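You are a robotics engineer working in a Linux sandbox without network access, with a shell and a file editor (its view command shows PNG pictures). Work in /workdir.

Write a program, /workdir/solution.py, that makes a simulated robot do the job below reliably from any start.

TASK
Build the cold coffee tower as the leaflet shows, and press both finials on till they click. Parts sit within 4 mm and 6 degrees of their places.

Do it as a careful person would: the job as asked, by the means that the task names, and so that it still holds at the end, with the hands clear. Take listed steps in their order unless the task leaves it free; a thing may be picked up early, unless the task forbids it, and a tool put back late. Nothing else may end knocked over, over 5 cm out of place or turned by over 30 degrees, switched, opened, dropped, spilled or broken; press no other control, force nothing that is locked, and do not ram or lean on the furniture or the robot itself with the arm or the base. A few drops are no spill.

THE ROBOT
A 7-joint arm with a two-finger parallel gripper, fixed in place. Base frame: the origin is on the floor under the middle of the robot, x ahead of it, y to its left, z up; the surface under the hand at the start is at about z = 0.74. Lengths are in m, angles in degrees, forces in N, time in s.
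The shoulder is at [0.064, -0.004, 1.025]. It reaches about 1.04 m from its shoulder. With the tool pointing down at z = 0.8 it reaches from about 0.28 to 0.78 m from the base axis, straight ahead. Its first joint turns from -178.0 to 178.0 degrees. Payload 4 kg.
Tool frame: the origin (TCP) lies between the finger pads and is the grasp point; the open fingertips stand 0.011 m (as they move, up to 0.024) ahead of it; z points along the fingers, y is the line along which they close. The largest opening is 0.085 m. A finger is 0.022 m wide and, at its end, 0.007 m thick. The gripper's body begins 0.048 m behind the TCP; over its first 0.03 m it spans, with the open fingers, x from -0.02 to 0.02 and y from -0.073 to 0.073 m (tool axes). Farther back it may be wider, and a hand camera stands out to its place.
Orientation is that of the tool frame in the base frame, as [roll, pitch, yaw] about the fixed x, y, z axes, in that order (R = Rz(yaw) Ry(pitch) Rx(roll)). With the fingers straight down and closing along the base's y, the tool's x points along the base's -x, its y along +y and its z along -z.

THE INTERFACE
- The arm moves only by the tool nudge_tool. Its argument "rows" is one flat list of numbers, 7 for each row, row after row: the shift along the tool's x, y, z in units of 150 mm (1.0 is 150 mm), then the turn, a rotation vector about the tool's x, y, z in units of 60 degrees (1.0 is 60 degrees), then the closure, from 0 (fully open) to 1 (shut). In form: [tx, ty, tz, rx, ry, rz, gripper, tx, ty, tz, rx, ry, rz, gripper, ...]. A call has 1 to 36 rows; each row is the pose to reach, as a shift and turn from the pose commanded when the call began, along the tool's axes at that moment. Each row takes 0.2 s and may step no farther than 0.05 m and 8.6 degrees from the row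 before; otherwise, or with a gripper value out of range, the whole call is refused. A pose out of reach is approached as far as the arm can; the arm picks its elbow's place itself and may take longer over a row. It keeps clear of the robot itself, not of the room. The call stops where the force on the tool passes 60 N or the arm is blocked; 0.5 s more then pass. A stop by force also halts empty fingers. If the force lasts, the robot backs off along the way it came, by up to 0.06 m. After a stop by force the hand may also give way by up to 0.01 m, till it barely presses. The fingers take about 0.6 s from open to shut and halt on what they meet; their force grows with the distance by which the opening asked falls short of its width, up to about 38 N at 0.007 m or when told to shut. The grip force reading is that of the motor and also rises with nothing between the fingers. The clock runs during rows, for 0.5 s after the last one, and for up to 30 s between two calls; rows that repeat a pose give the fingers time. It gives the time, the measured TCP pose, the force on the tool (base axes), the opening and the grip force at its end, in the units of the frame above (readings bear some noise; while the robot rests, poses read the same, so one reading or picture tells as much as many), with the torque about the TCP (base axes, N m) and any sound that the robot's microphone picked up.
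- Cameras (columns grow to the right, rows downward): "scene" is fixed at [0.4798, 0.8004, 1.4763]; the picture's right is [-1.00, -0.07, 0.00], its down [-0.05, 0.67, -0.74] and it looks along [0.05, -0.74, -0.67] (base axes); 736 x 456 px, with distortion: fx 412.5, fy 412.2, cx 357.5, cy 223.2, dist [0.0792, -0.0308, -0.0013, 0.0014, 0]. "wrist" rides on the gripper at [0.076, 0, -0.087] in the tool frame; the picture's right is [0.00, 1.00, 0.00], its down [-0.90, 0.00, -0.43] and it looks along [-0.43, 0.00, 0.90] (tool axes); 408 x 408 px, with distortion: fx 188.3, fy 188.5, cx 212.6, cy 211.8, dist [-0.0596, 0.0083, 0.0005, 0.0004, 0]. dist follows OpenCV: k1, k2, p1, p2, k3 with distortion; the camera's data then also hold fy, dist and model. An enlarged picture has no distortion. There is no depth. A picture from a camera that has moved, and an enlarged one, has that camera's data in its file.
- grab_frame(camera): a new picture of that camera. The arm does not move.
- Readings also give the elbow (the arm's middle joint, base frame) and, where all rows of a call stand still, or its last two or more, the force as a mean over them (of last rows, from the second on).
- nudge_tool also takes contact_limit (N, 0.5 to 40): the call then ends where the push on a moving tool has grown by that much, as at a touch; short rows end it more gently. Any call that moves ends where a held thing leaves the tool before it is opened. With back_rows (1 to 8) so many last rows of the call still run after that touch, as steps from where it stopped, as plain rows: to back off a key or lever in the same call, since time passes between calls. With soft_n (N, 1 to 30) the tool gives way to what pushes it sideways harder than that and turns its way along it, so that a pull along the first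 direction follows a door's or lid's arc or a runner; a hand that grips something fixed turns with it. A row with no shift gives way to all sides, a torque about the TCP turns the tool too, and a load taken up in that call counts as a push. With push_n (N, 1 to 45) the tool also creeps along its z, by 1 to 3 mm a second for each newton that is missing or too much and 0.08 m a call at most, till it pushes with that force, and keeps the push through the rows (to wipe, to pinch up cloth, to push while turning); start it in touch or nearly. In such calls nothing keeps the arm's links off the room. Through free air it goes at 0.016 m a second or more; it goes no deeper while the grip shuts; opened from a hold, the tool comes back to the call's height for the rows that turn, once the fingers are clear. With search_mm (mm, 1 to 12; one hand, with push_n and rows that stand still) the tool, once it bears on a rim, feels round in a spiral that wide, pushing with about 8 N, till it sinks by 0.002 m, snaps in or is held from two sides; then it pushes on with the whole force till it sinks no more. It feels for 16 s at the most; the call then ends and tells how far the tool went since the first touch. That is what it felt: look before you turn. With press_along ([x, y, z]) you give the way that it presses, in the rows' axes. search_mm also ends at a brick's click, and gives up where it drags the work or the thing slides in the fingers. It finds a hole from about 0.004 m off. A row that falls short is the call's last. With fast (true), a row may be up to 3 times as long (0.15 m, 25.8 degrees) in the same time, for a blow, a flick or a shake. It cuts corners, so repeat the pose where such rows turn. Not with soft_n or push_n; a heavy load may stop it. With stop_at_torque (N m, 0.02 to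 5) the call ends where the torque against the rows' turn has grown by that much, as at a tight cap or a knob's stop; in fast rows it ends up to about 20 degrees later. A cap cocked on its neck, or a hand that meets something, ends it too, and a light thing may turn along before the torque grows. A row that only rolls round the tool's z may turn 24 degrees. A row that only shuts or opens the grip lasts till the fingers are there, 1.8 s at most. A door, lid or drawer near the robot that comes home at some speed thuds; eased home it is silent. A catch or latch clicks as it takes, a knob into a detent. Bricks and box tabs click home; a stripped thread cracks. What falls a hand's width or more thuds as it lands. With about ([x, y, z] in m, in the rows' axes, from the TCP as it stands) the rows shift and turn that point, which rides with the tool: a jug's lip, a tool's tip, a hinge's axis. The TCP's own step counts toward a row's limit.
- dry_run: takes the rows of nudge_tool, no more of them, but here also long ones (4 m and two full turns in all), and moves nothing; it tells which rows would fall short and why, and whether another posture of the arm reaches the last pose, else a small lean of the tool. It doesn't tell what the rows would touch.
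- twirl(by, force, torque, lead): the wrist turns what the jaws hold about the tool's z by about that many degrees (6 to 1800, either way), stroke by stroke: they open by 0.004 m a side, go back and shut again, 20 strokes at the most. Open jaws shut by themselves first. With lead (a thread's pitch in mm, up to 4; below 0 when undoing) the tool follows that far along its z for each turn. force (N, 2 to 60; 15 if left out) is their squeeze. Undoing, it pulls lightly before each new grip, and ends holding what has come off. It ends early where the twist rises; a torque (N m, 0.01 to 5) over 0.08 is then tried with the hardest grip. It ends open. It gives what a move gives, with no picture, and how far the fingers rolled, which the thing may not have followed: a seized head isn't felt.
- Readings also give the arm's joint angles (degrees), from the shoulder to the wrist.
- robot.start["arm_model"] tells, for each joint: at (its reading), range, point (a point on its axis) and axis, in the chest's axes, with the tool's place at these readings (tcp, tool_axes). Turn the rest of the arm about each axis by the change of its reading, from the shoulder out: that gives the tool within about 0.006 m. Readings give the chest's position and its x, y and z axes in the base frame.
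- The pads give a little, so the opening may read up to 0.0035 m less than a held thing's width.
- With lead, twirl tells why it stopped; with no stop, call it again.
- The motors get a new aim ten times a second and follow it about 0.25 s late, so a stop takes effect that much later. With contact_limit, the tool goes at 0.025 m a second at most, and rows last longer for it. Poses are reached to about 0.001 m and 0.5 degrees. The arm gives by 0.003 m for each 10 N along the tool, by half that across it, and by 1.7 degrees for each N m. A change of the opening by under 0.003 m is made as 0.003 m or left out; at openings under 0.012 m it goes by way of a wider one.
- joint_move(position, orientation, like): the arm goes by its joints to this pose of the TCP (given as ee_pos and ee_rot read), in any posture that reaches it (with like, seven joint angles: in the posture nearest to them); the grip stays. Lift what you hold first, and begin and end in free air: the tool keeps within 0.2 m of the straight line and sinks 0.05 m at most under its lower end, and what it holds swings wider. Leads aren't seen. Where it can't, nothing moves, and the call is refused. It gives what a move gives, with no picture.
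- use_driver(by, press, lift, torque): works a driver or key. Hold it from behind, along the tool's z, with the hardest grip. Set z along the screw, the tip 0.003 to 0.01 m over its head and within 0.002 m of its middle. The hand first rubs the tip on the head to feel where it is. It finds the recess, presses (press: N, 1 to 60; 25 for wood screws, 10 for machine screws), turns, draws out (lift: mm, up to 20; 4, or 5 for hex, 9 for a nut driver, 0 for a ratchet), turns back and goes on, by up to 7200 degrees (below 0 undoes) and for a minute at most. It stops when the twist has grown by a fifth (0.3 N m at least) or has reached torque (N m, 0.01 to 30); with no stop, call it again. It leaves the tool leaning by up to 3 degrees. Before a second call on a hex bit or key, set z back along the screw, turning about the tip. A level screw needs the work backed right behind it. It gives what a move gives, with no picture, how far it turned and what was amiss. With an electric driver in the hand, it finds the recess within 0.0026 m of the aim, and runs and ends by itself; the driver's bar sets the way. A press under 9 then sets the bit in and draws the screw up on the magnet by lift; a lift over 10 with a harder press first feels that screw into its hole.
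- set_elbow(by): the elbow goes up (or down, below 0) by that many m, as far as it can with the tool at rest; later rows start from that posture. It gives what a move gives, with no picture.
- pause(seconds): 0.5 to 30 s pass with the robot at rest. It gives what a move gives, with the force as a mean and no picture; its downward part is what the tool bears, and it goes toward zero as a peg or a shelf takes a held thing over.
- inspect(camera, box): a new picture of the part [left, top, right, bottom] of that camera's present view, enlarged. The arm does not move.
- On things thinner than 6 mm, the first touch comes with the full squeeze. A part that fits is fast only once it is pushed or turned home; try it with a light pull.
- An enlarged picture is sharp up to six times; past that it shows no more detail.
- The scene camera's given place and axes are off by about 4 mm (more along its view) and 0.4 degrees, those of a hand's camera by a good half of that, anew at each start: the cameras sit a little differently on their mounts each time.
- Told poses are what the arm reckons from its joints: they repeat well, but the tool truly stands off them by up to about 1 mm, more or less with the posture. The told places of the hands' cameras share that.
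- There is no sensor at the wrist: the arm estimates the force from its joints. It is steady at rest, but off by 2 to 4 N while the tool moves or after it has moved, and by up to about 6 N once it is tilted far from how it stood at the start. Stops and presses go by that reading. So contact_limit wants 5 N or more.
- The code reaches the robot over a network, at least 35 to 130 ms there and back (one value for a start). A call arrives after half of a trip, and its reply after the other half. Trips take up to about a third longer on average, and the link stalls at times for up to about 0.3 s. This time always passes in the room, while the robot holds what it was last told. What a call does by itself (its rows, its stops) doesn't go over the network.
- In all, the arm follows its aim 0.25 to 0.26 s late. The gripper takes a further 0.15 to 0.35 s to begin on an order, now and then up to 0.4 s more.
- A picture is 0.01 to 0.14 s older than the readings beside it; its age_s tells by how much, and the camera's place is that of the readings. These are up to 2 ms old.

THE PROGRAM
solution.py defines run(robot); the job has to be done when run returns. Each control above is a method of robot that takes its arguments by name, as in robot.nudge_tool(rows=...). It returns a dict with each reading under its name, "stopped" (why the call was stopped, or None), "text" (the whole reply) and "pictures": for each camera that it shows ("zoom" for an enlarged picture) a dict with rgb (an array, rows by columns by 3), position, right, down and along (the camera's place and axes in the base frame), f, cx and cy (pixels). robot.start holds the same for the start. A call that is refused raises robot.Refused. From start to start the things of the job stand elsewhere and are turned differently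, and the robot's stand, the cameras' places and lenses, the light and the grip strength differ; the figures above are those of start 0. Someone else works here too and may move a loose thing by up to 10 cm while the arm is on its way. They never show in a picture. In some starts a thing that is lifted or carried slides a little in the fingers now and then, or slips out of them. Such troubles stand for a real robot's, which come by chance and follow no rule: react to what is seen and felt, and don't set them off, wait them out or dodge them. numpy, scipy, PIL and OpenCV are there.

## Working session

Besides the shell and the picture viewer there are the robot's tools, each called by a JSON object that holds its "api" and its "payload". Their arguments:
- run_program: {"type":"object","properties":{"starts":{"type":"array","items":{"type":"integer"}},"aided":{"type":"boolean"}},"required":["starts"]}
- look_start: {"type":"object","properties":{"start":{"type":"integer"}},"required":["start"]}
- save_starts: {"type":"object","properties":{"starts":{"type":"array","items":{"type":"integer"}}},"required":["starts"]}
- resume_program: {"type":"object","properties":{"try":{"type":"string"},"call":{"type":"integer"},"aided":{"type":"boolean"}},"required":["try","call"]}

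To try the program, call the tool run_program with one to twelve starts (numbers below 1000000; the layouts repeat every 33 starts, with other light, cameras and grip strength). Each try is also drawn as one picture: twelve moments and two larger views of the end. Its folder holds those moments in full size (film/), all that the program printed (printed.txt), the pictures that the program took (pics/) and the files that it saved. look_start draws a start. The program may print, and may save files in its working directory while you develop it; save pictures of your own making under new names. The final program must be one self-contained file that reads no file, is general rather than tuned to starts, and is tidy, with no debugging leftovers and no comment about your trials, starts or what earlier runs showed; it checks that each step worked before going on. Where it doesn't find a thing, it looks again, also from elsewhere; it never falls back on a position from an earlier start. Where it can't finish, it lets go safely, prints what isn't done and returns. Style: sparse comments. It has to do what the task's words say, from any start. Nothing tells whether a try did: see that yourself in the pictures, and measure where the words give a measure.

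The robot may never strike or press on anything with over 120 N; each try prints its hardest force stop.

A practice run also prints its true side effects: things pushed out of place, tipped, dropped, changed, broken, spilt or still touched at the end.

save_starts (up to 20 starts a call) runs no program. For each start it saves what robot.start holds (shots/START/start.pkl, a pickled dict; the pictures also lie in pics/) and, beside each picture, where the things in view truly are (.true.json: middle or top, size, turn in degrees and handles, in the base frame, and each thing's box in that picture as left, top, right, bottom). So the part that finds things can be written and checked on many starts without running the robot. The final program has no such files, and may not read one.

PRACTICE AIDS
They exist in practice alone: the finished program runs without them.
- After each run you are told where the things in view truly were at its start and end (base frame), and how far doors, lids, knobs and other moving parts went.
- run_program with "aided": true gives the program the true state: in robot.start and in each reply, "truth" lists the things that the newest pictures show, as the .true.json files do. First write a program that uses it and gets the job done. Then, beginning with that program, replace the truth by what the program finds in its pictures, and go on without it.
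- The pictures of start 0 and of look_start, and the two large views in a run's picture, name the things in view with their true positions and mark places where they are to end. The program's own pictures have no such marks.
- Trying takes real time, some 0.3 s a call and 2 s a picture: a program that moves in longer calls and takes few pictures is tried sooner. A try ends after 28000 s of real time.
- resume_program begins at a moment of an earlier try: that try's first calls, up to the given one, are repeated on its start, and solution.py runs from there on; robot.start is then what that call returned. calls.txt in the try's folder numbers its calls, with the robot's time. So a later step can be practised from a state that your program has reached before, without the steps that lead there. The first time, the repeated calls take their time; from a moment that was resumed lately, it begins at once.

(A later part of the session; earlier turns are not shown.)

```bash
cd /workdir; sed -n '/^640 /,/^760 /p' runs/033_start124/log.txt | cut -c1-150 | head -24; echo ...; sed -n '/^69[0-9] /,$p' runs/033_start132/log.txt | cut -c1-140 | head -30; echo ...; grep -B12 -A3 "fell short" runs/033_start135/calls_log.txt | cut -c1-170 | tail -9;  grep -B6 -A6 "no way to take" runs/033_start135/log.txt | cut -c1-150
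```

```text
640 TROUBLE practice drop: left the tool
641  seek ['shelf'] [ 0.39 -0.042 0.76 ] 0.16
645  found shelf [ 0.439 -0.049 0.758] 27 0.5 3.75 0.19 7510
645  seek ['shelf'] [ 0.439 -0.049 0.758] 0.11254188241007419
654  found shelf [ 0.439 -0.049 0.757] 26 0.55 3.74 0.25 15066
654 TROUBLE no way to take the shelf
654  seek ['shelf'] [ 0.439 -0.049 0.76 ] 0.16
662  found shelf [ 0.439 -0.049 0.756] 25 0.56 3.82 0.18 6980
662  seek ['shelf'] [ 0.439 -0.049 0.757] 0.11254188241007419
671  found shelf [ 0.439 -0.049 0.757] 26 0.54 3.79 0.21 15183
671 TROUBLE no way to take the shelf
671  seek ['shelf'] [ 0.439 -0.049 0.76 ] 0.16
680  found shelf [ 0.439 -0.049 0.757] 26 0.52 3.8 0.21 6999
680  seek ['shelf'] [ 0.439 -0.049 0.757] 0.11254188241007419
688  found shelf [ 0.439 -0.049 0.757] 26 0.54 3.79 0.21 15124
688 TROUBLE no way to take the shelf
688  seek ['shelf'] [ 0.439 -0.049 0.76 ] 0.16
698  found shelf [ 0.439 -0.049 0.757] 25 0.54 3.79 0.21 7043
698  seek ['shelf'] [ 0.439 -0.049 0.757] 0.11254188241007419
705  found shelf [ 0.439 -0.049 0.757] 26 0.53 3.8 0.21 15146
705 TROUBLE no way to take the shelf
705  seek ['shelf'] [ 0.439 -0.049 0.76 ] 0.16
714  found shelf [ 0.44 -0.049 0.757] 26 0.49 3.8 0.2 7003
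714  seek ['shelf'] [ 0.44 -0.049 0.757] 0.11254188241007419
...
697  text: heard: thud
697 TROUBLE practice drop: left the tool
698  seek ['finial'] [0.589 0.221 0.76 ] 0.16
700  text: heard: thud, thud, thud
712  seek ['finial'] [ 0.542 -0.046 1.071] 0.11
728  seek ['finial'] [ 0.531 -0.115 0.77 ] 0.13
747  seek ['finial'] [0.553 0.023 0.77 ] 0.13
762  found finial [ 0.639 -0.121 0.771] 90 0.31 1.32 0.28 165
762  seek ['finial'] [ 0.639 -0.121 0.771] 0.04188991520156012
785  seek ['finial'] [ 0.639 -0.121 0.76 ] 0.16
799  seek ['finial'] [ 0.542 -0.046 1.071] 0.11
815  seek ['finial'] [ 0.531 -0.115 0.77 ] 0.13
830  seek ['finial'] [0.553 0.023 0.77 ] 0.13
845  found finial [ 0.641 -0.122 0.771] 90 0.31 1.18 0.42 171
845  seek ['finial'] [ 0.641 -0.122 0.771] 0.04188991520156012
867  seek ['finial'] [ 0.641 -0.122 0.76 ] 0.16
881  seek ['finial'] [ 0.542 -0.046 1.071] 0.11
897  seek ['finial'] [ 0.531 -0.115 0.77 ] 0.13
911  seek ['finial'] [0.553 0.023 0.77 ] 0.13
926  found finial [ 0.64 -0.12 0.771] 90 0.16 1.37 0.25 135
926  seek ['finial'] [ 0.64 -0.12 0.771] 0.04188991520156012
952  seek ['finial'] [ 0.64 -0.12 0.76] 0.16
966  seek ['finial'] [ 0.542 -0.046 1.071] 0.11
983  seek ['finial'] [ 0.531 -0.115 0.77 ] 0.13
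998  seek ['finial'] [0.553 0.023 0.77 ] 0.13
1013  found finial [ 0.645 -0.121 0.771] 90 0.15 1.27 0.27 186
1013  seek ['finial'] [ 0.645 -0.121 0.771] 0.04188991520156012
1035  seek ['finial'] [ 0.645 -0.121 0.76 ] 0.16
1053  seek ['finial'] [ 0.542 -0.046 1.071] 0.11
1073 POSTURE [40. -1. 1. 85. 43. 90. 98.] [ 29. -0. -10. 85. 43. 90. 98.]
...
675  text: stopped: the held thing left the tool; the commanded pose is now the measured one
675  call 0 rows err (218.0 220.2 331.7 -13.5 -24.4 -39.8) F [ 1.1 -0.1 3.7] gap 0.0 q [-12. 47. -2. 61. -0. 80. 9.] [ 0.611 -0.091 0.905]
675 TROUBLE the held thing left the tool; the commanded pose is now the measured one
677  call 1 rows err (0.6 -0.5 -2.7 -0.1 0.2 -0.0) F [ 0.5 -0.5 0.1] gap 0.04 q [-12. 47. -2. 61. -0. 80. 9.] [ 0.612 -0.091 0.908]
679  call 5 rows err (-1.0 2.4 5.6 -0.2 -0.5 0.0) F [ 0.7 -0.5 0.4] gap 0.04 q [-11. 44. -2. 46. -0. 99. 9.] [ 0.61 -0.093 1.022]
679 TROUBLE the arm fell short
681  call 0 rows err (-0.2 -0.2 -0.2 0.2 0.1 -0.3) F [ 1.2 0.2 -0.4] gap 0.04 q [-29. 13. 2. 63. -13. 103. -16.] [ 0.442 -0.151 1.208]
681  view 100
686  call 0 rows err (0.1 -0.5 -0.2 0.1 0.1 0.2) F [-0.1 0.6 -3.6] gap 0.04 q [ 2. -34. -0. 119. 12. 61. -98.] [ 0.313 -0.044 1.154]
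755  relocate shelf [ 0.4 0.2 -0. ] 0.1deg v111 true(-0.6 -0.4 0.0) tilt 0/0
768  text: heard: thud
768 TROUBLE practice drop: left the tool
776  tower (-1.0 0.0 0.2 -0.1) [-0. 0.] base0.55/134 cara0.18/60 medi0.48/23 medi0.22/24 funn0.43/36 shel0.37/70 base0.58/87 cara0.00/0 medi0.00/0 med
776  seek ['shelf'] [ 0.468 -0.024 0.76 ] 0.16
799  found shelf [0.287 0.041 0.746] 1 0.18 2.55 0.87 3511
799 TROUBLE no way to take the shelf
799  seek ['shelf'] [0.287 0.041 0.76 ] 0.16
818  found shelf [0.289 0.081 0.745] 0 0.64 3.56 0.17 5593
818  take shelf c3.7 lean -12 [-2. 0. 25.] q [ 8. 34. -4. 135. -11. 22. -21.]
826  relocate shelf [ 0.3 0.2 -0. ] 0.0deg v119 true(-0.3 -0.6 0.0) tilt 0/0
827  relocate shelf [ 0.4 -0. -0. ] 0.0deg v120 true(-0.7 -0.6 0.0) tilt 0/0
834  draw in [0.11 0. 0. ] 0.06
```

```bash
cd /workdir; ls; ls dev; wc -l dev/m*.py
```

```text
calls_log.txt
dev
log.txt
pics
runs
shots
solution.py
start0
all.sh
bak
base.py
build.py
cams.py
col0.npz
col1.npz
data.py
drift.py
ed.py
found
kin0.py
m0_head.py
m1_solids.py
m2_parts.py
m3_fit.py
m4_colour.py
m4_find.py
m5_arm.py
m6_plan.py
m7_move.py
m8_job.py
m9_dev.py
mk_sets.py
off.py
refind.py
res.py
rv.py
sets
shapes0.py
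slips.py
st.py
sum.sh
t1.py
t2.py
t3.py
t4.py
t_cal.py
t_cal2.py
t_case.py
t_chk.py
t_col.py
t_col2.py
t_find.py
t_grip.py
t_grip2.py
t_job.py
t_leaf.py
t_pal.py
t_plan.py
t_reseek.py
t_seek.py
t_seek2.py
t_shape.py
t_show.py
t_stress.py
top.py
vv.py
x_lift.py
x_survey.py
    77 dev/m0_head.py
   130 dev/m1_solids.py
    79 dev/m2_parts.py
   112 dev/m3_fit.py
    48 dev/m4_colour.py
   396 dev/m4_find.py
    88 dev/m5_arm.py
   367 dev/m6_plan.py
   114 dev/m7_move.py
   760 dev/m8_job.py
    84 dev/m9_dev.py
    20 dev/mk_sets.py
  2275 total
```

```bash
cd /workdir; cat dev/m8_job.py
```

```text
# ---------------------------------------------------------------- the job

# The leaflet's steps: the part, its place along the base, its foot's height, and how deep it goes in (mm).
Step = namedtuple('Step', 'kind x z depth')
STEPS = [Step(*s) for s in (
    ('base', 0, 0, 0), ('carafe', 0, 22, 3), ('medium post', -PIN_X, 22, 18), ('medium post', PIN_X, 22, 18),
    ('shelf', 0, 112, 30), ('funnel', 0, 98, 26), ('short post', -PIN_X, 124, 18), ('short post', PIN_X, 124, 18),
    ('shelf', 0, 174, 30), ('beaker', 0, 171, 15), ('basket', 0, 203, 45), ('disc', 0, 254, 6),
    ('long post', -PIN_X, 186, 18), ('long post', PIN_X, 186, 18), ('shelf', 0, 301, 30),
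    ('finial', -PIN_X, 313, 18), ('finial', PIN_X, 313, 18), ('valve', 0, 287, 26), ('flask', 0, 321, 14),
    ('lid', 0, 394, 7))]
PRESENT, STANDING = 0.17, 0.14
ON_EDGE = 88
SURVEY_BOX, FINGER_BOX, WHOLE_BOX = (92, 20, 332, 260), (112, 170, 312, 370), (0, 0, 408, 408)


def stations(side):
    ys = np.linspace(0.5, -0.5, 6) * (1 if side > 0 else -1)
    return ([gaze([0.4, y, 1.15], -EZ, turn(EZ, 55) @ [0.4, y, 0]) for y in ys]
            + [gaze([0.63 - 0.1 * abs(y), y, 1.15], [0.05, 0, -1], turn(EZ, -30) @ [0.6, y, 0]) for y in ys[::-1]])


def rise_of(step):
    """How high over its place the step's part arrives."""
    return step.depth * MM + sag_of(step.kind) + 0.015


def supports(step):
    """The steps whose parts the step's part goes onto."""
    before = STEPS[:STEPS.index(step)]
    if step.kind == 'shelf':
        return before[-2:]
    return [s for s in before if s.x == step.x or s.kind == 'base'][-1:]


def rested(thing, others):
    """The thing set exactly upright and onto its footing, where it is nearly so."""
    middle = thing.middle
    if thing.tilt < 4 and (thing.kind != 'shelf' or middle[2] < TABLE + 9 * MM):
        thing = Thing(thing.kind, frame(swing(thing.T[:3, 2], EZ), middle) @ shifted(thing.T, -middle))
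    if thing.kind != 'leaflet':
        floor = footing(thing.kind, 0 if thing.tilt < 4 else 90, middle[None, :2], others)[0]
        drop = carry(thing.T, cloud(thing.kind))[:, 2].min() - floor
        if abs(drop) < 3 * MM:
            thing = Thing(thing.kind, shifted(thing.T, -EZ * drop))
    return thing


class Job:
    """`ghosts` are parts at the places where they were last known; `fast` are the finials that have clicked."""

    def __init__(self, robot):
        self.arm = Arm(robot)
        self.error, self.tint = np.eye(4), table_tint(self.arm.lens['rgb'])
        self.table = self.inside = None
        self.loose, self.tower, self.held, self.pull = [], {}, None, EZ
        self.ghosts, self.studied, self.vetted, self.fast = [], [], [], set()
        self.tower_in_doubt = False

    @property
    def things(self):
        return [*self.tower.values(), *self.loose]

    @property
    def load(self):
        return self.held.points[::3] if self.held else np.zeros((0, 3))

    @property
    def height(self):
        return max(t.points[:, 2].max() for t in self.tower.values()) - TABLE

    def others(self, thing):
        return [t for t in self.things if t is not thing]

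    def room(self, without=None):
        return Room(self.arm.kinematics, self.others(without) + self.ghosts)

    def burden(self, part):
        return [t for t in self.room(part).over(part) if t in self.loose]

    def margin(self, point):
        """How far the point is from the table's edge."""
        return self.inside[cell_of(point)]

    def missing(self):
        names = [t.name for t in self.things + [self.held] if t]
        return [k for k in COUNT for _ in range(COUNT[k] - names.count(k))]

    def lacks_parts(self):
        return any(step.kind in self.missing() for step in self.undone())

    def undone(self):
        return [s for s in STEPS if s not in self.tower or (s.kind == 'finial' and s not in self.fast)]

    def vacancies(self):
        return [s for s in STEPS[1:] if s not in self.tower and all(b in self.tower for b in supports(s))]

    def is_seated(self, thing, step):
        off = (thing.middle - Thing(step.kind, self.seat(step)).middle) / MM
        return (thing.kind == step.kind and thing.tilt < 3 and np.hypot(*off[:2]) < 2.5
                and -2.5 < off[2] < (7 if step.kind == 'finial' else 2.5))

    def travel(self, T, q):
        """Goes to T by a clear way; tells whether there was one."""
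        arm = self.arm
        way = self.room().route(arm.pose, arm.q, T, q, max(arm.gap, arm.opening), self.held)
        if way is None:
            return False
        out, postures, into = way
        if out is not arm.pose:
            arm.move(out)
        for posture in postures[:-1]:
            arm.swing(posture)
        arm.swing(postures[-1], into)
        if into is not T:
            arm.move(T)
        elif not self.held and abs(arm.gap - arm.opening) > 3 * MM:
            arm.grip(arm.opening)
        self.check_hold()
        return True

    def has_slipped_out(self):
        return self.held and (self.arm.gap < width_of(self.held.kind) - 5 * MM or 'left the tool' in (self.arm.stopped or ''))

    def check_hold(self):
        if self.has_slipped_out():
            raise Trouble(f'the {self.held.kind} slipped out')

    # ------------------------------------------------------------ looking

    def look(self, box):
        view = View(self.arm.picture(box), self.error, self.arm.gap, self.tint, self.held)
        self.tint = view.tint
        D.view(view, self)  #D
        return view

    def survey(self):
        arm = self.arm
        arm.move(shifted(arm.pose, EZ * max(0, 1.05 - arm.pose[2, 3])))
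        poses = np.array(stations(arm.pose[1, 3]))
        views, fingers = [], []
        for T, q in zip(poses, arm.kinematics.solve(poses)[0]):
            if self.travel(T, q):
                views.append(self.look(SURVEY_BOX))
                if len(views) == 3:
                    fingers.append(self.look(FINGER_BOX))
        self.table = table_top(views)
        self.inside = ndimage.distance_transform_edt(self.table) * CELL
        boards = find(views, self.table, [], [k for k in self.missing() if k in BOARDS])
        self.error = calibrate(views, [b for b in boards if b.kind != 'leaflet'], fingers)
        self.take_note(boards)
        self.take_note(find(views, self.table, self.things, self.missing()))
        D.log('survey', untwist(self.error).round(4), self.missing())  #D

    def take_note(self, found):
        for thing in found:
            D.log('  found', thing.kind, thing.middle.round(3), round(thing.tilt), *getattr(thing, 'stats', ()), quiet=len(found) > 5)  #D
            thing = rested(thing, self.things)
            ghosts = [g for g in self.ghosts if g.name == thing.kind]
            if ghosts:
                self.ghosts.remove(min(ghosts, key=lambda g: np.linalg.norm(g.middle - thing.middle)))
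            if thing.kind == 'base':
                self.tower = {STEPS[0]: thing}
            elif step := next((s for s in self.vacancies() if self.is_seated(thing, s)), None):
                D.log('  adopted', step.kind)  #D
                self.tower[step] = Thing(step.kind, self.seat(step))
            elif thing.tilt > 110 and UPTURNED + thing.kind in SOLIDS:
                self.loose.append(Thing(UPTURNED + thing.kind, thing.T))
            else:
                self.loose.append(thing)

    def lose(self, thing):
        self.loose.remove(thing)
        self.ghosts.append(thing)

    def drop_absent(self, views):
        """Gives up the loose parts in whose places the views show bare table; tells whether there were any."""
        canvases, absent = [Canvas(v, self.table, self.things) for v in views], False
        for part in [t for t in self.loose if t.kind in BANDS]:
            bare = np.concatenate([c.bareness(part) for c in canvases])
            if len(bare) > 80 and bare.mean() > 2:
                D.log('  absent', part.kind, part.middle.round(3), bare.mean().round(2), len(bare))  #D
                self.lose(part)
                absent = True
        return absent

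    def presence(self, thing, views):
        """How well the views bear the thing out, by its edges and its colours; None if they hardly show it."""
        gain, _, count = worth(thing, [Canvas(v, self.table, self.others(thing)) for v in views])
        support = refine(thing, views, self.things, [MM, MM, 0.3 * MM, 0.005, 0.005, 0.01], 2 * MM)[1]
        D.log(f'  presence {thing.kind} s{support:.2f} g{gain / max(count, 1):.1f} n{count:.0f}', D.off(thing), quiet=support + 0.06 * gain / max(count, 1) > 0.25)  #D
        return support + 0.06 * gain / count if count > 150 else None

    def view_anew(self, spot, radius, earlier):
        """Goes where the spot can be seen, away from the earlier views, and takes a picture of it; or None."""
        distance = 0.2 + radius
        ways = np.vstack([[EZ]] + [unit(ring(8) * slope + EZ) for slope in (0.3, 0.7, 1.3)])
        marks = spot + ring(8) * min(radius, 0.05) / 2
        cost = []
        for way in ways:
            eye = spot + way * distance
            blocked = np.any([cast(t.solids, t.T, eye, unit(marks - eye))[0] < distance - 0.03 for t in self.things], 0)
            near = sum(max(0, 1 - angle(way, v.T[:3, 3] - spot) / 35) for v in earlier)
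            cost += [4 * np.mean(blocked) + 4 * near + 2 * (1 - way[2])] * 8
        poses = np.array([gaze(spot + way * distance, -way, heading) for way in ways for heading in ring(8)])
        room = self.room()
        q, strain = room.postures(poses)
        cost = cost + strain + 0.3 * np.abs(q - self.arm.joints).max(1)
        order = np.argsort(cost)[:min(40, np.isfinite(cost).sum())]
        if len(order):
            clear, high = room.clearances(q[order], OPEN, self.load)
            for i in order[(clear > 0.025) & (high > 0.06)][:4]:
                if self.travel(poses[i], q[i]):
                    return self.look(self.arm.box_for(spot[None], radius))
        return None

    def seek(self, spot, radius):
        """Looks round a spot from several sides for what is missing."""
        D.log(' seek', self.missing(), spot.round(3), radius)  #D
        views = []
        allowed = np.linalg.norm(GROUND - spot[:2], axis=2) < 1.3 * radius
        for _ in range(3):
            view = self.view_anew(spot, radius, views)
            if view is None:
                break
            views.append(view)
            if len(views) > 1:
                self.drop_absent(views)
                seated = [Thing(s.kind, self.seat(s)) for s in self.vacancies()]
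                found = find(views, self.table, self.things, self.missing(), allowed, seated)
                self.take_note(found)
                if found:
                    break

    def search(self):
        """Looks for the missing parts: where they last were, on and beside the tower, and then all over the table."""
        for ghost in list(self.ghosts):
            if ghost in self.ghosts:
                self.seek(np.r_[ghost.middle[:2], TABLE + 0.02], 0.16)
        if self.tower:
            for spot, radius in ((EZ * self.height, 0.11), ([0, 0.07, 0.03], 0.13), ([0, -0.07, 0.03], 0.13)):
                if self.lacks_parts():
                    self.seek(carry(self.tower[STEPS[0]].T, spot), radius)
        if self.lacks_parts():
            D.log(' search all', self.missing())  #D
            ys = np.linspace(0.5, -0.5, 6) * np.sign(self.arm.pose[1, 3] + 1e-9)
            spots = [(0.36, y, TABLE) for y in ys] + [(0.66, y, TABLE) for y in ys[::-1]]
            views = [v for spot in spots if (v := self.view_anew(np.array(spot), 0.22, []))]
            self.drop_absent(views)
            self.take_note(find(views, self.table, self.things, self.missing()))
        self.ghosts = []

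    def study(self, part):
        """Takes a close look at a part whose way of lying is in doubt."""
        self.lose(part)
        known = list(self.loose)
        self.seek(part.middle, np.linalg.norm(BOUNDS[part.kind][1] - BOUNDS[part.kind][0]) / 2 + 0.02)
        self.studied += [t for t in self.loose if t not in known]

    def relocate(self, part, views, reach):
        """Corrects the part's pose by the views, the last of which has to bear it out."""
        spread = [reach, reach] + ([1e-5, 1e-4, 1e-4, 0.05] if part.tilt < 1 else [0.2 * MM, 0.03, 0.03, 0.08])
        thing = refine(part, views, self.others(part), spread, reach)[0]
        D.log(f'  relocate {part.kind}', ((thing.middle - part.middle) / MM).round(1), f'{apart(thing.T, part.T)[1]:.1f}deg', D.off(thing))  #D
        part.T = thing.T
        presence = self.presence(part, views[-1:])
        if presence is not None and presence < PRESENT + (0.1 if part.kind == 'shelf' else 0):
            self.lose(part)
            raise Trouble(f'the {part.kind} is not where it was')

    def fit_grip(self, view):
        """Finds how the held part sits in the fingers now: most likely as it was taken, or else slid and
        swung the way its weight pulls it now or pulled it then."""
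        held, to_camera = self.held, inv(MOUNT @ self.error)
        screens, ray = hand_screens(view)[:1], unit(held.middle - MOUNT[:3, 3])

        def fit(down, slide, roll, slack, handicap):
            axes = frame(swing(EZ, down * [1, 0, 1]), EZ * 0.01)

            def pose(x):
                return axes @ twist(x + [0, 0, slide * MM, 0, np.radians(roll), 0]) @ inv(axes) @ held.T

            spread = [slack[0] * MM, 0.3 * MM, slack[1] * MM, 0.004, 0.015 * slack[1], 0.004]
            x, [(support, n)] = fit_edges([(view, held.solids, lambda x: to_camera @ pose(x), screens)], spread,
                                          min(3, 1 + slack[1]) * MM)
            shift = (Thing(held.kind, pose(x)).middle - held.middle) / MM
            unseen = abs(shift @ ray) - np.linalg.norm(np.cross(shift, ray))
            return support * n / (n + 30) / (handicap + (handicap > 1) * np.clip(0.05 * unseen, 0, 0.25)), pose(x)

        now = -view.tool[2, :3]
        downs = [now] if angle(now, self.pull) < 20 else [now, self.pull, unit(now + self.pull)]
        fits = [fit(now, 0, 0, (0.5, 0.5), 1)]
        fits += [fit(down, slide, roll, (0.6, 3), 1.2 + slide / 200 + abs(roll) / 100) for down in downs
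                 for slide in (0, 5, 10, 16, 22, 28) for roll in ((0, 8, -8, 18, -18) if slide < 12 else (0,))]
        fits += [fit(now, 0, roll, (3, 3), 1.45) for roll in (0, 8, -8)]
        T = max(fits, key=lambda f: f[0])[1]
        D.log(f'  grip s{fits[0][0]:.2f} best s{max(f[0] for f in fits):.2f}', D.tw(T @ inv(held.T)), D.off(Thing(held.kind, view.tool @ T)))  #D
        self.held = view.held = Thing(held.kind, T)

    def fit_tower(self, views, focus, play):
        """Lays the tower on the views: as a whole, and the parts in focus each with some play of its own.
        Returns how well it is borne out."""
        parts = [self.tower[s] for s in focus]
        centre = parts[0].middle
        near = sorted((t for t in self.tower.values() if t not in parts), key=lambda t: cKDTree(t.points).query(centre)[0])
< truncated lines 306-472 >
...EZ * 0.011), 35, 1.5 * MM)
        D.log('  pressed', ((arm.pose[:3, 3] - place[:3, 3]) / MM).round(1), arm.force, arm.clicked)  #D
        arm.send([arm.pose] * 2)
        if arm.clicked:
            self.fast.add(step)

    def press_top(self, step):
        """Presses a finial that sits on its pin with the shut fingertips."""
        arm, finial = self.arm, self.tower[step]
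        room, tip = self.room(finial), hand_boxes(0)[0, 1, 2]
        poses = np.array([backed(frame(turn(EZ, heading) @ turn(EY, 180 + lean), carry(finial.T, EZ * 0.031)), tip)
                          for heading in range(0, 360, 30) for lean in (0, 15, -15, 30, -30)])
        q, cost = workable(room, poses, HOVER)
        cost += 8 * (1 + poses[:, 2, 2]) + 0.1 * np.abs(q - arm.joints).max(1)
        cost[room.clearances(q, 0)[0] < 8 * MM] = np.inf
        arm.opening, arm.clicked = 0, False
        for i in np.argsort(cost)[:min(5, np.isfinite(cost).sum())]:
            hover = shifted(poses[i], EZ * HOVER)
            if self.travel(hover, arm.kinematics.solve(hover[None], q[i])[0][0]):
                arm.move(shifted(poses[i], EZ * 0.012))
                arm.feel(shifted(poses[i], -EZ * 0.026), 30, 2 * MM)
                D.log('  pressed top', ((arm.pose[:3, 3] - poses[i][:3, 3]) / MM).round(1), arm.force, arm.clicked, f'lean {angle(poses[i][:3, 2], -EZ):.0f}')  #D
                if arm.clicked:
                    self.fast.add(step)
                arm.move(hover, step=0.012)
                self.tower_in_doubt |= not self.confirm(step)
                return
        raise Trouble('no way to press the finial')

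    def let_go(self, opening):
        arm = self.arm
        self.held = None
        arm.grip(opening)
        start = arm.pose
        arm.move(backed(start, 0.03), step=0.012)
        arm.move(self.stand_off(start, arm.q)[0][0], step=0.03)

    def confirm(self, step, view=None):
        """Whether the step's part sits in its place, by the view given or else by two new ones."""
        part, views = self.tower[step], []
        for view in [view] * bool(view) + [None] * 2:
            view = view or self.view_anew(part.middle, np.ptp(BOUNDS[part.kind], axis=0).max() / 2 + 0.025, views)
            if view:
                views.append(view)
                self.fit_tower([view], [step], 0.7 * MM)
                if (self.presence(part, [view]) or 0) > PRESENT:
                    return True
        return False

    def check_tower(self):
        """Looks the tower over: finds it again if it has been moved, and strikes off the parts that have left it."""
        base, views = self.tower[STEPS[0]], []
        for _ in range(2):
            view = self.view_anew(base.T[:3, 3] + EZ * self.height / 2, 0.2, views)
            views += [view] if view else []
        if (self.presence(base, views) or 1) < 0.3:
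            for moved in find(views, self.table, self.loose, ['base']):
                shift = min(turns_of('shelf', rested(moved, []).T), key=lambda T: apart(T, base.T)[1]) @ inv(base.T)
                D.log('  base moved', D.tw(inv(base.T) @ shift @ base.T))  #D
                for part in self.tower.values():
                    part.T = shift @ part.T
        self.fit_tower(views, STEPS[:1], 1e-5)
        for step in list(self.tower)[1:]:
            if (self.presence(self.tower[step], views) or 1) < 0.05 and not self.confirm(step):
                self.ghosts.append(self.tower.pop(step))
                self.fast.discard(step)
        self.tower_in_doubt = False

    def free_places(self, part, *shunned):
        """Poses on clear stretches of the table in which the part could rest, nearest first,
        away from the tower and the things shunned."""
        cells = np.argwhere(self.inside > 0.07)
        spots = cells[(cells % 4 == 0).all(1)] * CELL + CORNER
        space = cKDTree(self.room(part).points[:, :2]).query(spots)[0] - np.ptp(BOUNDS[part.kind], axis=0).max() / 2
        cost = (np.linalg.norm(spots - part.middle[:2], axis=1) + 3 * np.abs(np.linalg.norm(spots, axis=1) - 0.48)
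                + 10 * np.maximum(0, 0.08 - space))
        for thing in (self.tower[STEPS[0]], *shunned):
            cost += 3 * np.maximum(0, 0.25 - np.linalg.norm(spots - thing.middle[:2], axis=1))
        cost[space < 0.02] = np.inf
        tilts = sorted(RESTS.get(part.name, (0,)), key=lambda t: abs(t - part.tilt))[:2]
        for _ in range(3):
            if np.isfinite(cost.min()):
                spot = spots[cost.argmin()]
                cost[np.linalg.norm(spots - spot, axis=1) < 0.12] = np.inf
                for tilt in [ON_EDGE] if UPTURNED in part.kind else tilts:
                    for yaw in range(0, 360, 45) if tilt % 180 or part.kind == 'shelf' else (0,):
                        yield frame(turn(EZ, yaw), np.r_[spot, TABLE]) @ resting(part.kind, tilt)

    def put_down(self, goals):
        """Sets the held part on the table."""
        arm = self.arm
        for drop in np.array([0, 3, 7, 15]) * MM:
            plans = plan_place(self.room(), self.held, [shifted(g, EZ * drop) for g in goals], arm.joints, LIFT)
            if plan := next((p for p in plans[:4] if self.travel(shifted(p.pose, EZ * LIFT), p.q)), None):
                break
        else:
            raise Trouble(f'no place to set the {self.held.kind} down')
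        self.fit_grip(self.look(arm.box_for(carry(arm.pose, self.held.points), 0.012)))
        place = plan.part.T @ inv(self.held.T)
        arm.move(shifted(place, EZ * HOVER), step=0.02)
        arm.feel(shifted(place, -EZ * (drop + 2 * MM)))
        self.check_hold()
        self.loose.append(Thing(plan.part.name, shifted(plan.part.T, -EZ * drop)))
        self.let_go(plan.opening)

    def lay_anew(self, part, step, kind=None):
        """Lays the part where it can be taken for the step, an upturned one on its edge; tells whether there was a way.
        It is gripped as the given kind would be."""
        room, stand_in = self.room(part), Thing(kind or part.kind, part.T)
        if plan_pick(room, stand_in, [part.T], self.arm.joints, LIFT):
            for goal in self.free_places(part):
                if UPTURNED in part.kind or self.plan_for(Thing(part.name, goal), step, 6, part):
                    if plan := plan_pick(room, stand_in, [goal], self.arm.joints, LIFT):
                        part.kind = stand_in.kind
                        self.take(plan._replace(part=part))
                        self.put_down([goal])
                        return True
        return False

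    def hindrances(self, part):
        """The nearest loose parts that would have to go before the part can be taken, farthest first."""
        tree = cKDTree(part.points)
        gaps = {t: tree.query(t.points)[0].min() for t in self.others(part) if t in self.loose and t.kind in BANDS}
        near = sorted((t for t in gaps if gaps[t] < 0.12), key=gaps.get)

        def can_take(n):
            room = Room(self.arm.kinematics, [t for t in self.others(part) if t not in near[:n]])
            return plan_pick(room, part, [part.T], self.arm.joints, LIFT)

        return near[:next(filter(can_take, range(1, len(near) + 1)))][::-1] if near and can_take(len(near)) else []

    def roll_free(self, part):
        """Rolls a lying part away from what hems it in, or nearer, under the shut fingertips; tells whether there was a way."""
        arm, room = self.arm, self.room(part)
        across = unit(np.cross(part.T[:3, 2], EZ))
        ways = [u for u in (across, -across) if self.margin(part.middle + u * 0.03) > min(0.03, self.margin(part.middle))]
        if not ways:
            return False
        way = max(ways, key=lambda u: min(0.03, room.tree.query(part.points + u * 0.015)[0].min())
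                  - 0.1 * abs(np.linalg.norm((part.middle + u * 0.015)[:2]) - 0.48))
        for touch, q, stroke in plan_roll(room, part, way):
            hover, arm.opening = backed(touch, 0.035), 0
            if self.travel(hover, arm.kinematics.solve(hover[None], q)[0][0]):
                before = part.middle
                self.relocate(part, [self.look(WHOLE_BOX)], 3 * MM)
                self.lose(part)
                touch = shifted(touch, part.middle - before)
                arm.move(backed(touch, 0.012), step=0.02)
                arm.feel(backed(touch, -4 * MM), 6, 2 * MM)
                D.log('  roll from', D.tw(inv(touch) @ arm.pose), arm.force, arm.stopped and 'touch', (stroke / MM).round(), f'lean {angle(touch[:3, 2], -EZ):.0f}')  #D
                touch = backed(touch, -(inv(touch) @ arm.pose)[2, 3] - 1.5 * MM)
                arm.send([touch, *spaced([touch, shifted(touch, stroke)], 4 * MM)], contact_limit=20)
                D.log('  rolled', ((arm.pose[:3, 3] - touch[:3, 3]) / MM).round(1), arm.force, arm.stopped and 'touch')  #D
                arm.move(backed(arm.aim, 0.035), step=0.012)
                return True
        return False

    def work_free(self, part, step):
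        """Moves away a thing that is on the part or in the hand's way, or else takes the part by another
        stretch of it, or rolls it free."""
        for thing in self.burden(part) or self.hindrances(part):
            goals = list(self.free_places(thing, part))[:10]
            if goals and not self.burden(thing) and (plan := plan_pick(self.room(thing), thing, goals, self.arm.joints, LIFT)):
                self.take(plan)
                return self.put_down(goals)
        if WEDGED + part.kind in BANDS and self.lay_anew(part, step, WEDGED + part.kind):
            return
        if part.kind == 'shelf' or abs(part.tilt - 90) > 10 or not self.roll_free(part):
            self.lose(part)
            raise Trouble(f'no way to take the {part.kind}')

    def is_unclear(self, part):
        return part not in self.studied and (part.tilt > 1 or part.kind in ('finial', 'disc'))

    def look_ahead(self, step):
        """Deals with a part for a later step that the growing tower may put out of reach; tells whether it did."""
        for part in [t for t in self.loose if t.kind != step.kind and t not in self.vetted]:
            steps = [s for s in self.undone() if s.kind == part.kind]
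            toward = (self.tower[STEPS[0]].middle - part.middle) * [1, 1, 0]
            if steps and np.linalg.norm(toward) < 0.28 and not self.burden(part):
                if self.is_unclear(part):
                    self.study(part)
                    return True
                self.vetted.append(part)
                nearer = Thing(part.kind, shifted(part.T, unit(toward) * 4 * MM))
                if not self.plan_for(nearer, steps[-1], 9, part) and self.lay_anew(part, steps[-1]):
                    D.log(' moved early', part.kind)  #D
                    return True
        return False

    def advance(self, step):
        """Does the next thing that the step needs."""
        if step in self.tower:
            return self.press_top(step)
        parts = [t for t in self.loose if t.name == step.kind]
        if not parts:
            self.search()
            if step not in self.tower and not any(t.name == step.kind for t in self.loose):
                raise Stuck(f'the {step.kind} is not to be found')
            return
        unclear = [p for p in parts if self.is_unclear(p)]
        if unclear:
            return self.study(unclear[0])
        plan = None
        for part in parts:
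            if part.kind == step.kind and not self.burden(part):
                plan = self.plan_for(part, step, plan.cost if plan else np.inf) or plan
        if plan is None:
            free = [p for p in parts if not self.burden(p)]
            if not any(self.lay_anew(p, step) for p in free):
                self.work_free((free or parts)[0], step)
            return
        self.take(plan)
        self.put_on(step)
        if not self.confirm(step, self.look(self.arm.box_for(self.tower[step].points, 0.025))):
            self.ghosts.append(self.tower.pop(step))
            self.fast.discard(step)
            self.tower_in_doubt = True
            raise Trouble(f'the {step.kind} is not in its place')

    def empty_hand(self):
        arm = self.arm
        if self.has_slipped_out():
            ghost = Thing(self.held.kind, arm.pose @ self.held.T)
            self.ghosts.append(Thing(ghost.kind, shifted(ghost.T, EZ * (TABLE - ghost.points[:, 2].min()))))
            self.tower_in_doubt |= np.linalg.norm((ghost.middle - self.tower[STEPS[0]].middle)[:2]) < 0.17
            self.held = None
            arm.grip(0.04)
        elif self.held:
            self.put_down(list(self.free_places(Thing(self.held.kind, arm.pose @ self.held.T))))

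    def build(self):
        if self.table is None:  #D
         self.survey()
        self.search()
        effort, checked = Counter(), False
        while self.undone() or not checked:
            step = (self.undone() or STEPS[:1])[0]
            D.step(self, step)  #D
            effort[step] += 1
            if effort[step] > 45:
                raise Stuck(f'the {step.kind} failed too often')
            try:
                self.empty_hand()
                checked = bool(self.tower) and not self.undone()
                if self.tower_in_doubt or checked:
                    self.check_tower()
                elif self.ghosts:
                    self.search()
                elif not (self.tower and self.look_ahead(step)):
                    self.advance(step)
            except Trouble as trouble:
                effort[step] += 2
                print(f'{step.kind}: {trouble}')
                D.log('TROUBLE', trouble)  #D

    def stand_clear(self):
        """Sets down what is still held and takes the open hand well away from everything."""
        arm = self.arm
        try:
            self.empty_hand()
        except Trouble:
            for _ in range(6):
                arm.feel(shifted(arm.aim, -EZ * 0.09))
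                if arm.stopped:
                    break
            self.let_go(arm.gap + 0.012)
        arm.opening = max(arm.opening, 0.03)
        room, poses = self.room(), np.array(stations(1))
        q, cost = room.postures(poses)
        cost += np.linalg.norm(poses[:, :3, 3] - arm.pose[:3, 3], axis=1)
        cost[room.tree.query(poses[:, :3, 3])[0] < 0.18] = np.inf
        if room.clearances(arm.q[None], OPEN)[0][0] < 0.03:
            any(self.travel(poses[i], q[i]) for i in np.argsort(cost)[:np.isfinite(cost).sum()])


def run(robot):
    return D.run(robot)  #D
    job = Job(robot)
    try:
        job.build()
    except Exception as reason:
        print(f'Stopped: {reason}.')
    try:
        job.stand_clear()
    except Exception as reason:
        print(f'The hand may not be clear: {reason}.')
    left = [f'{s.kind} (not clicked)' if s in job.tower else s.kind for s in job.undone()]
    print('Not done: ' + ', '.join(left) if left else 'The tower is built and both finials have clicked.')
```

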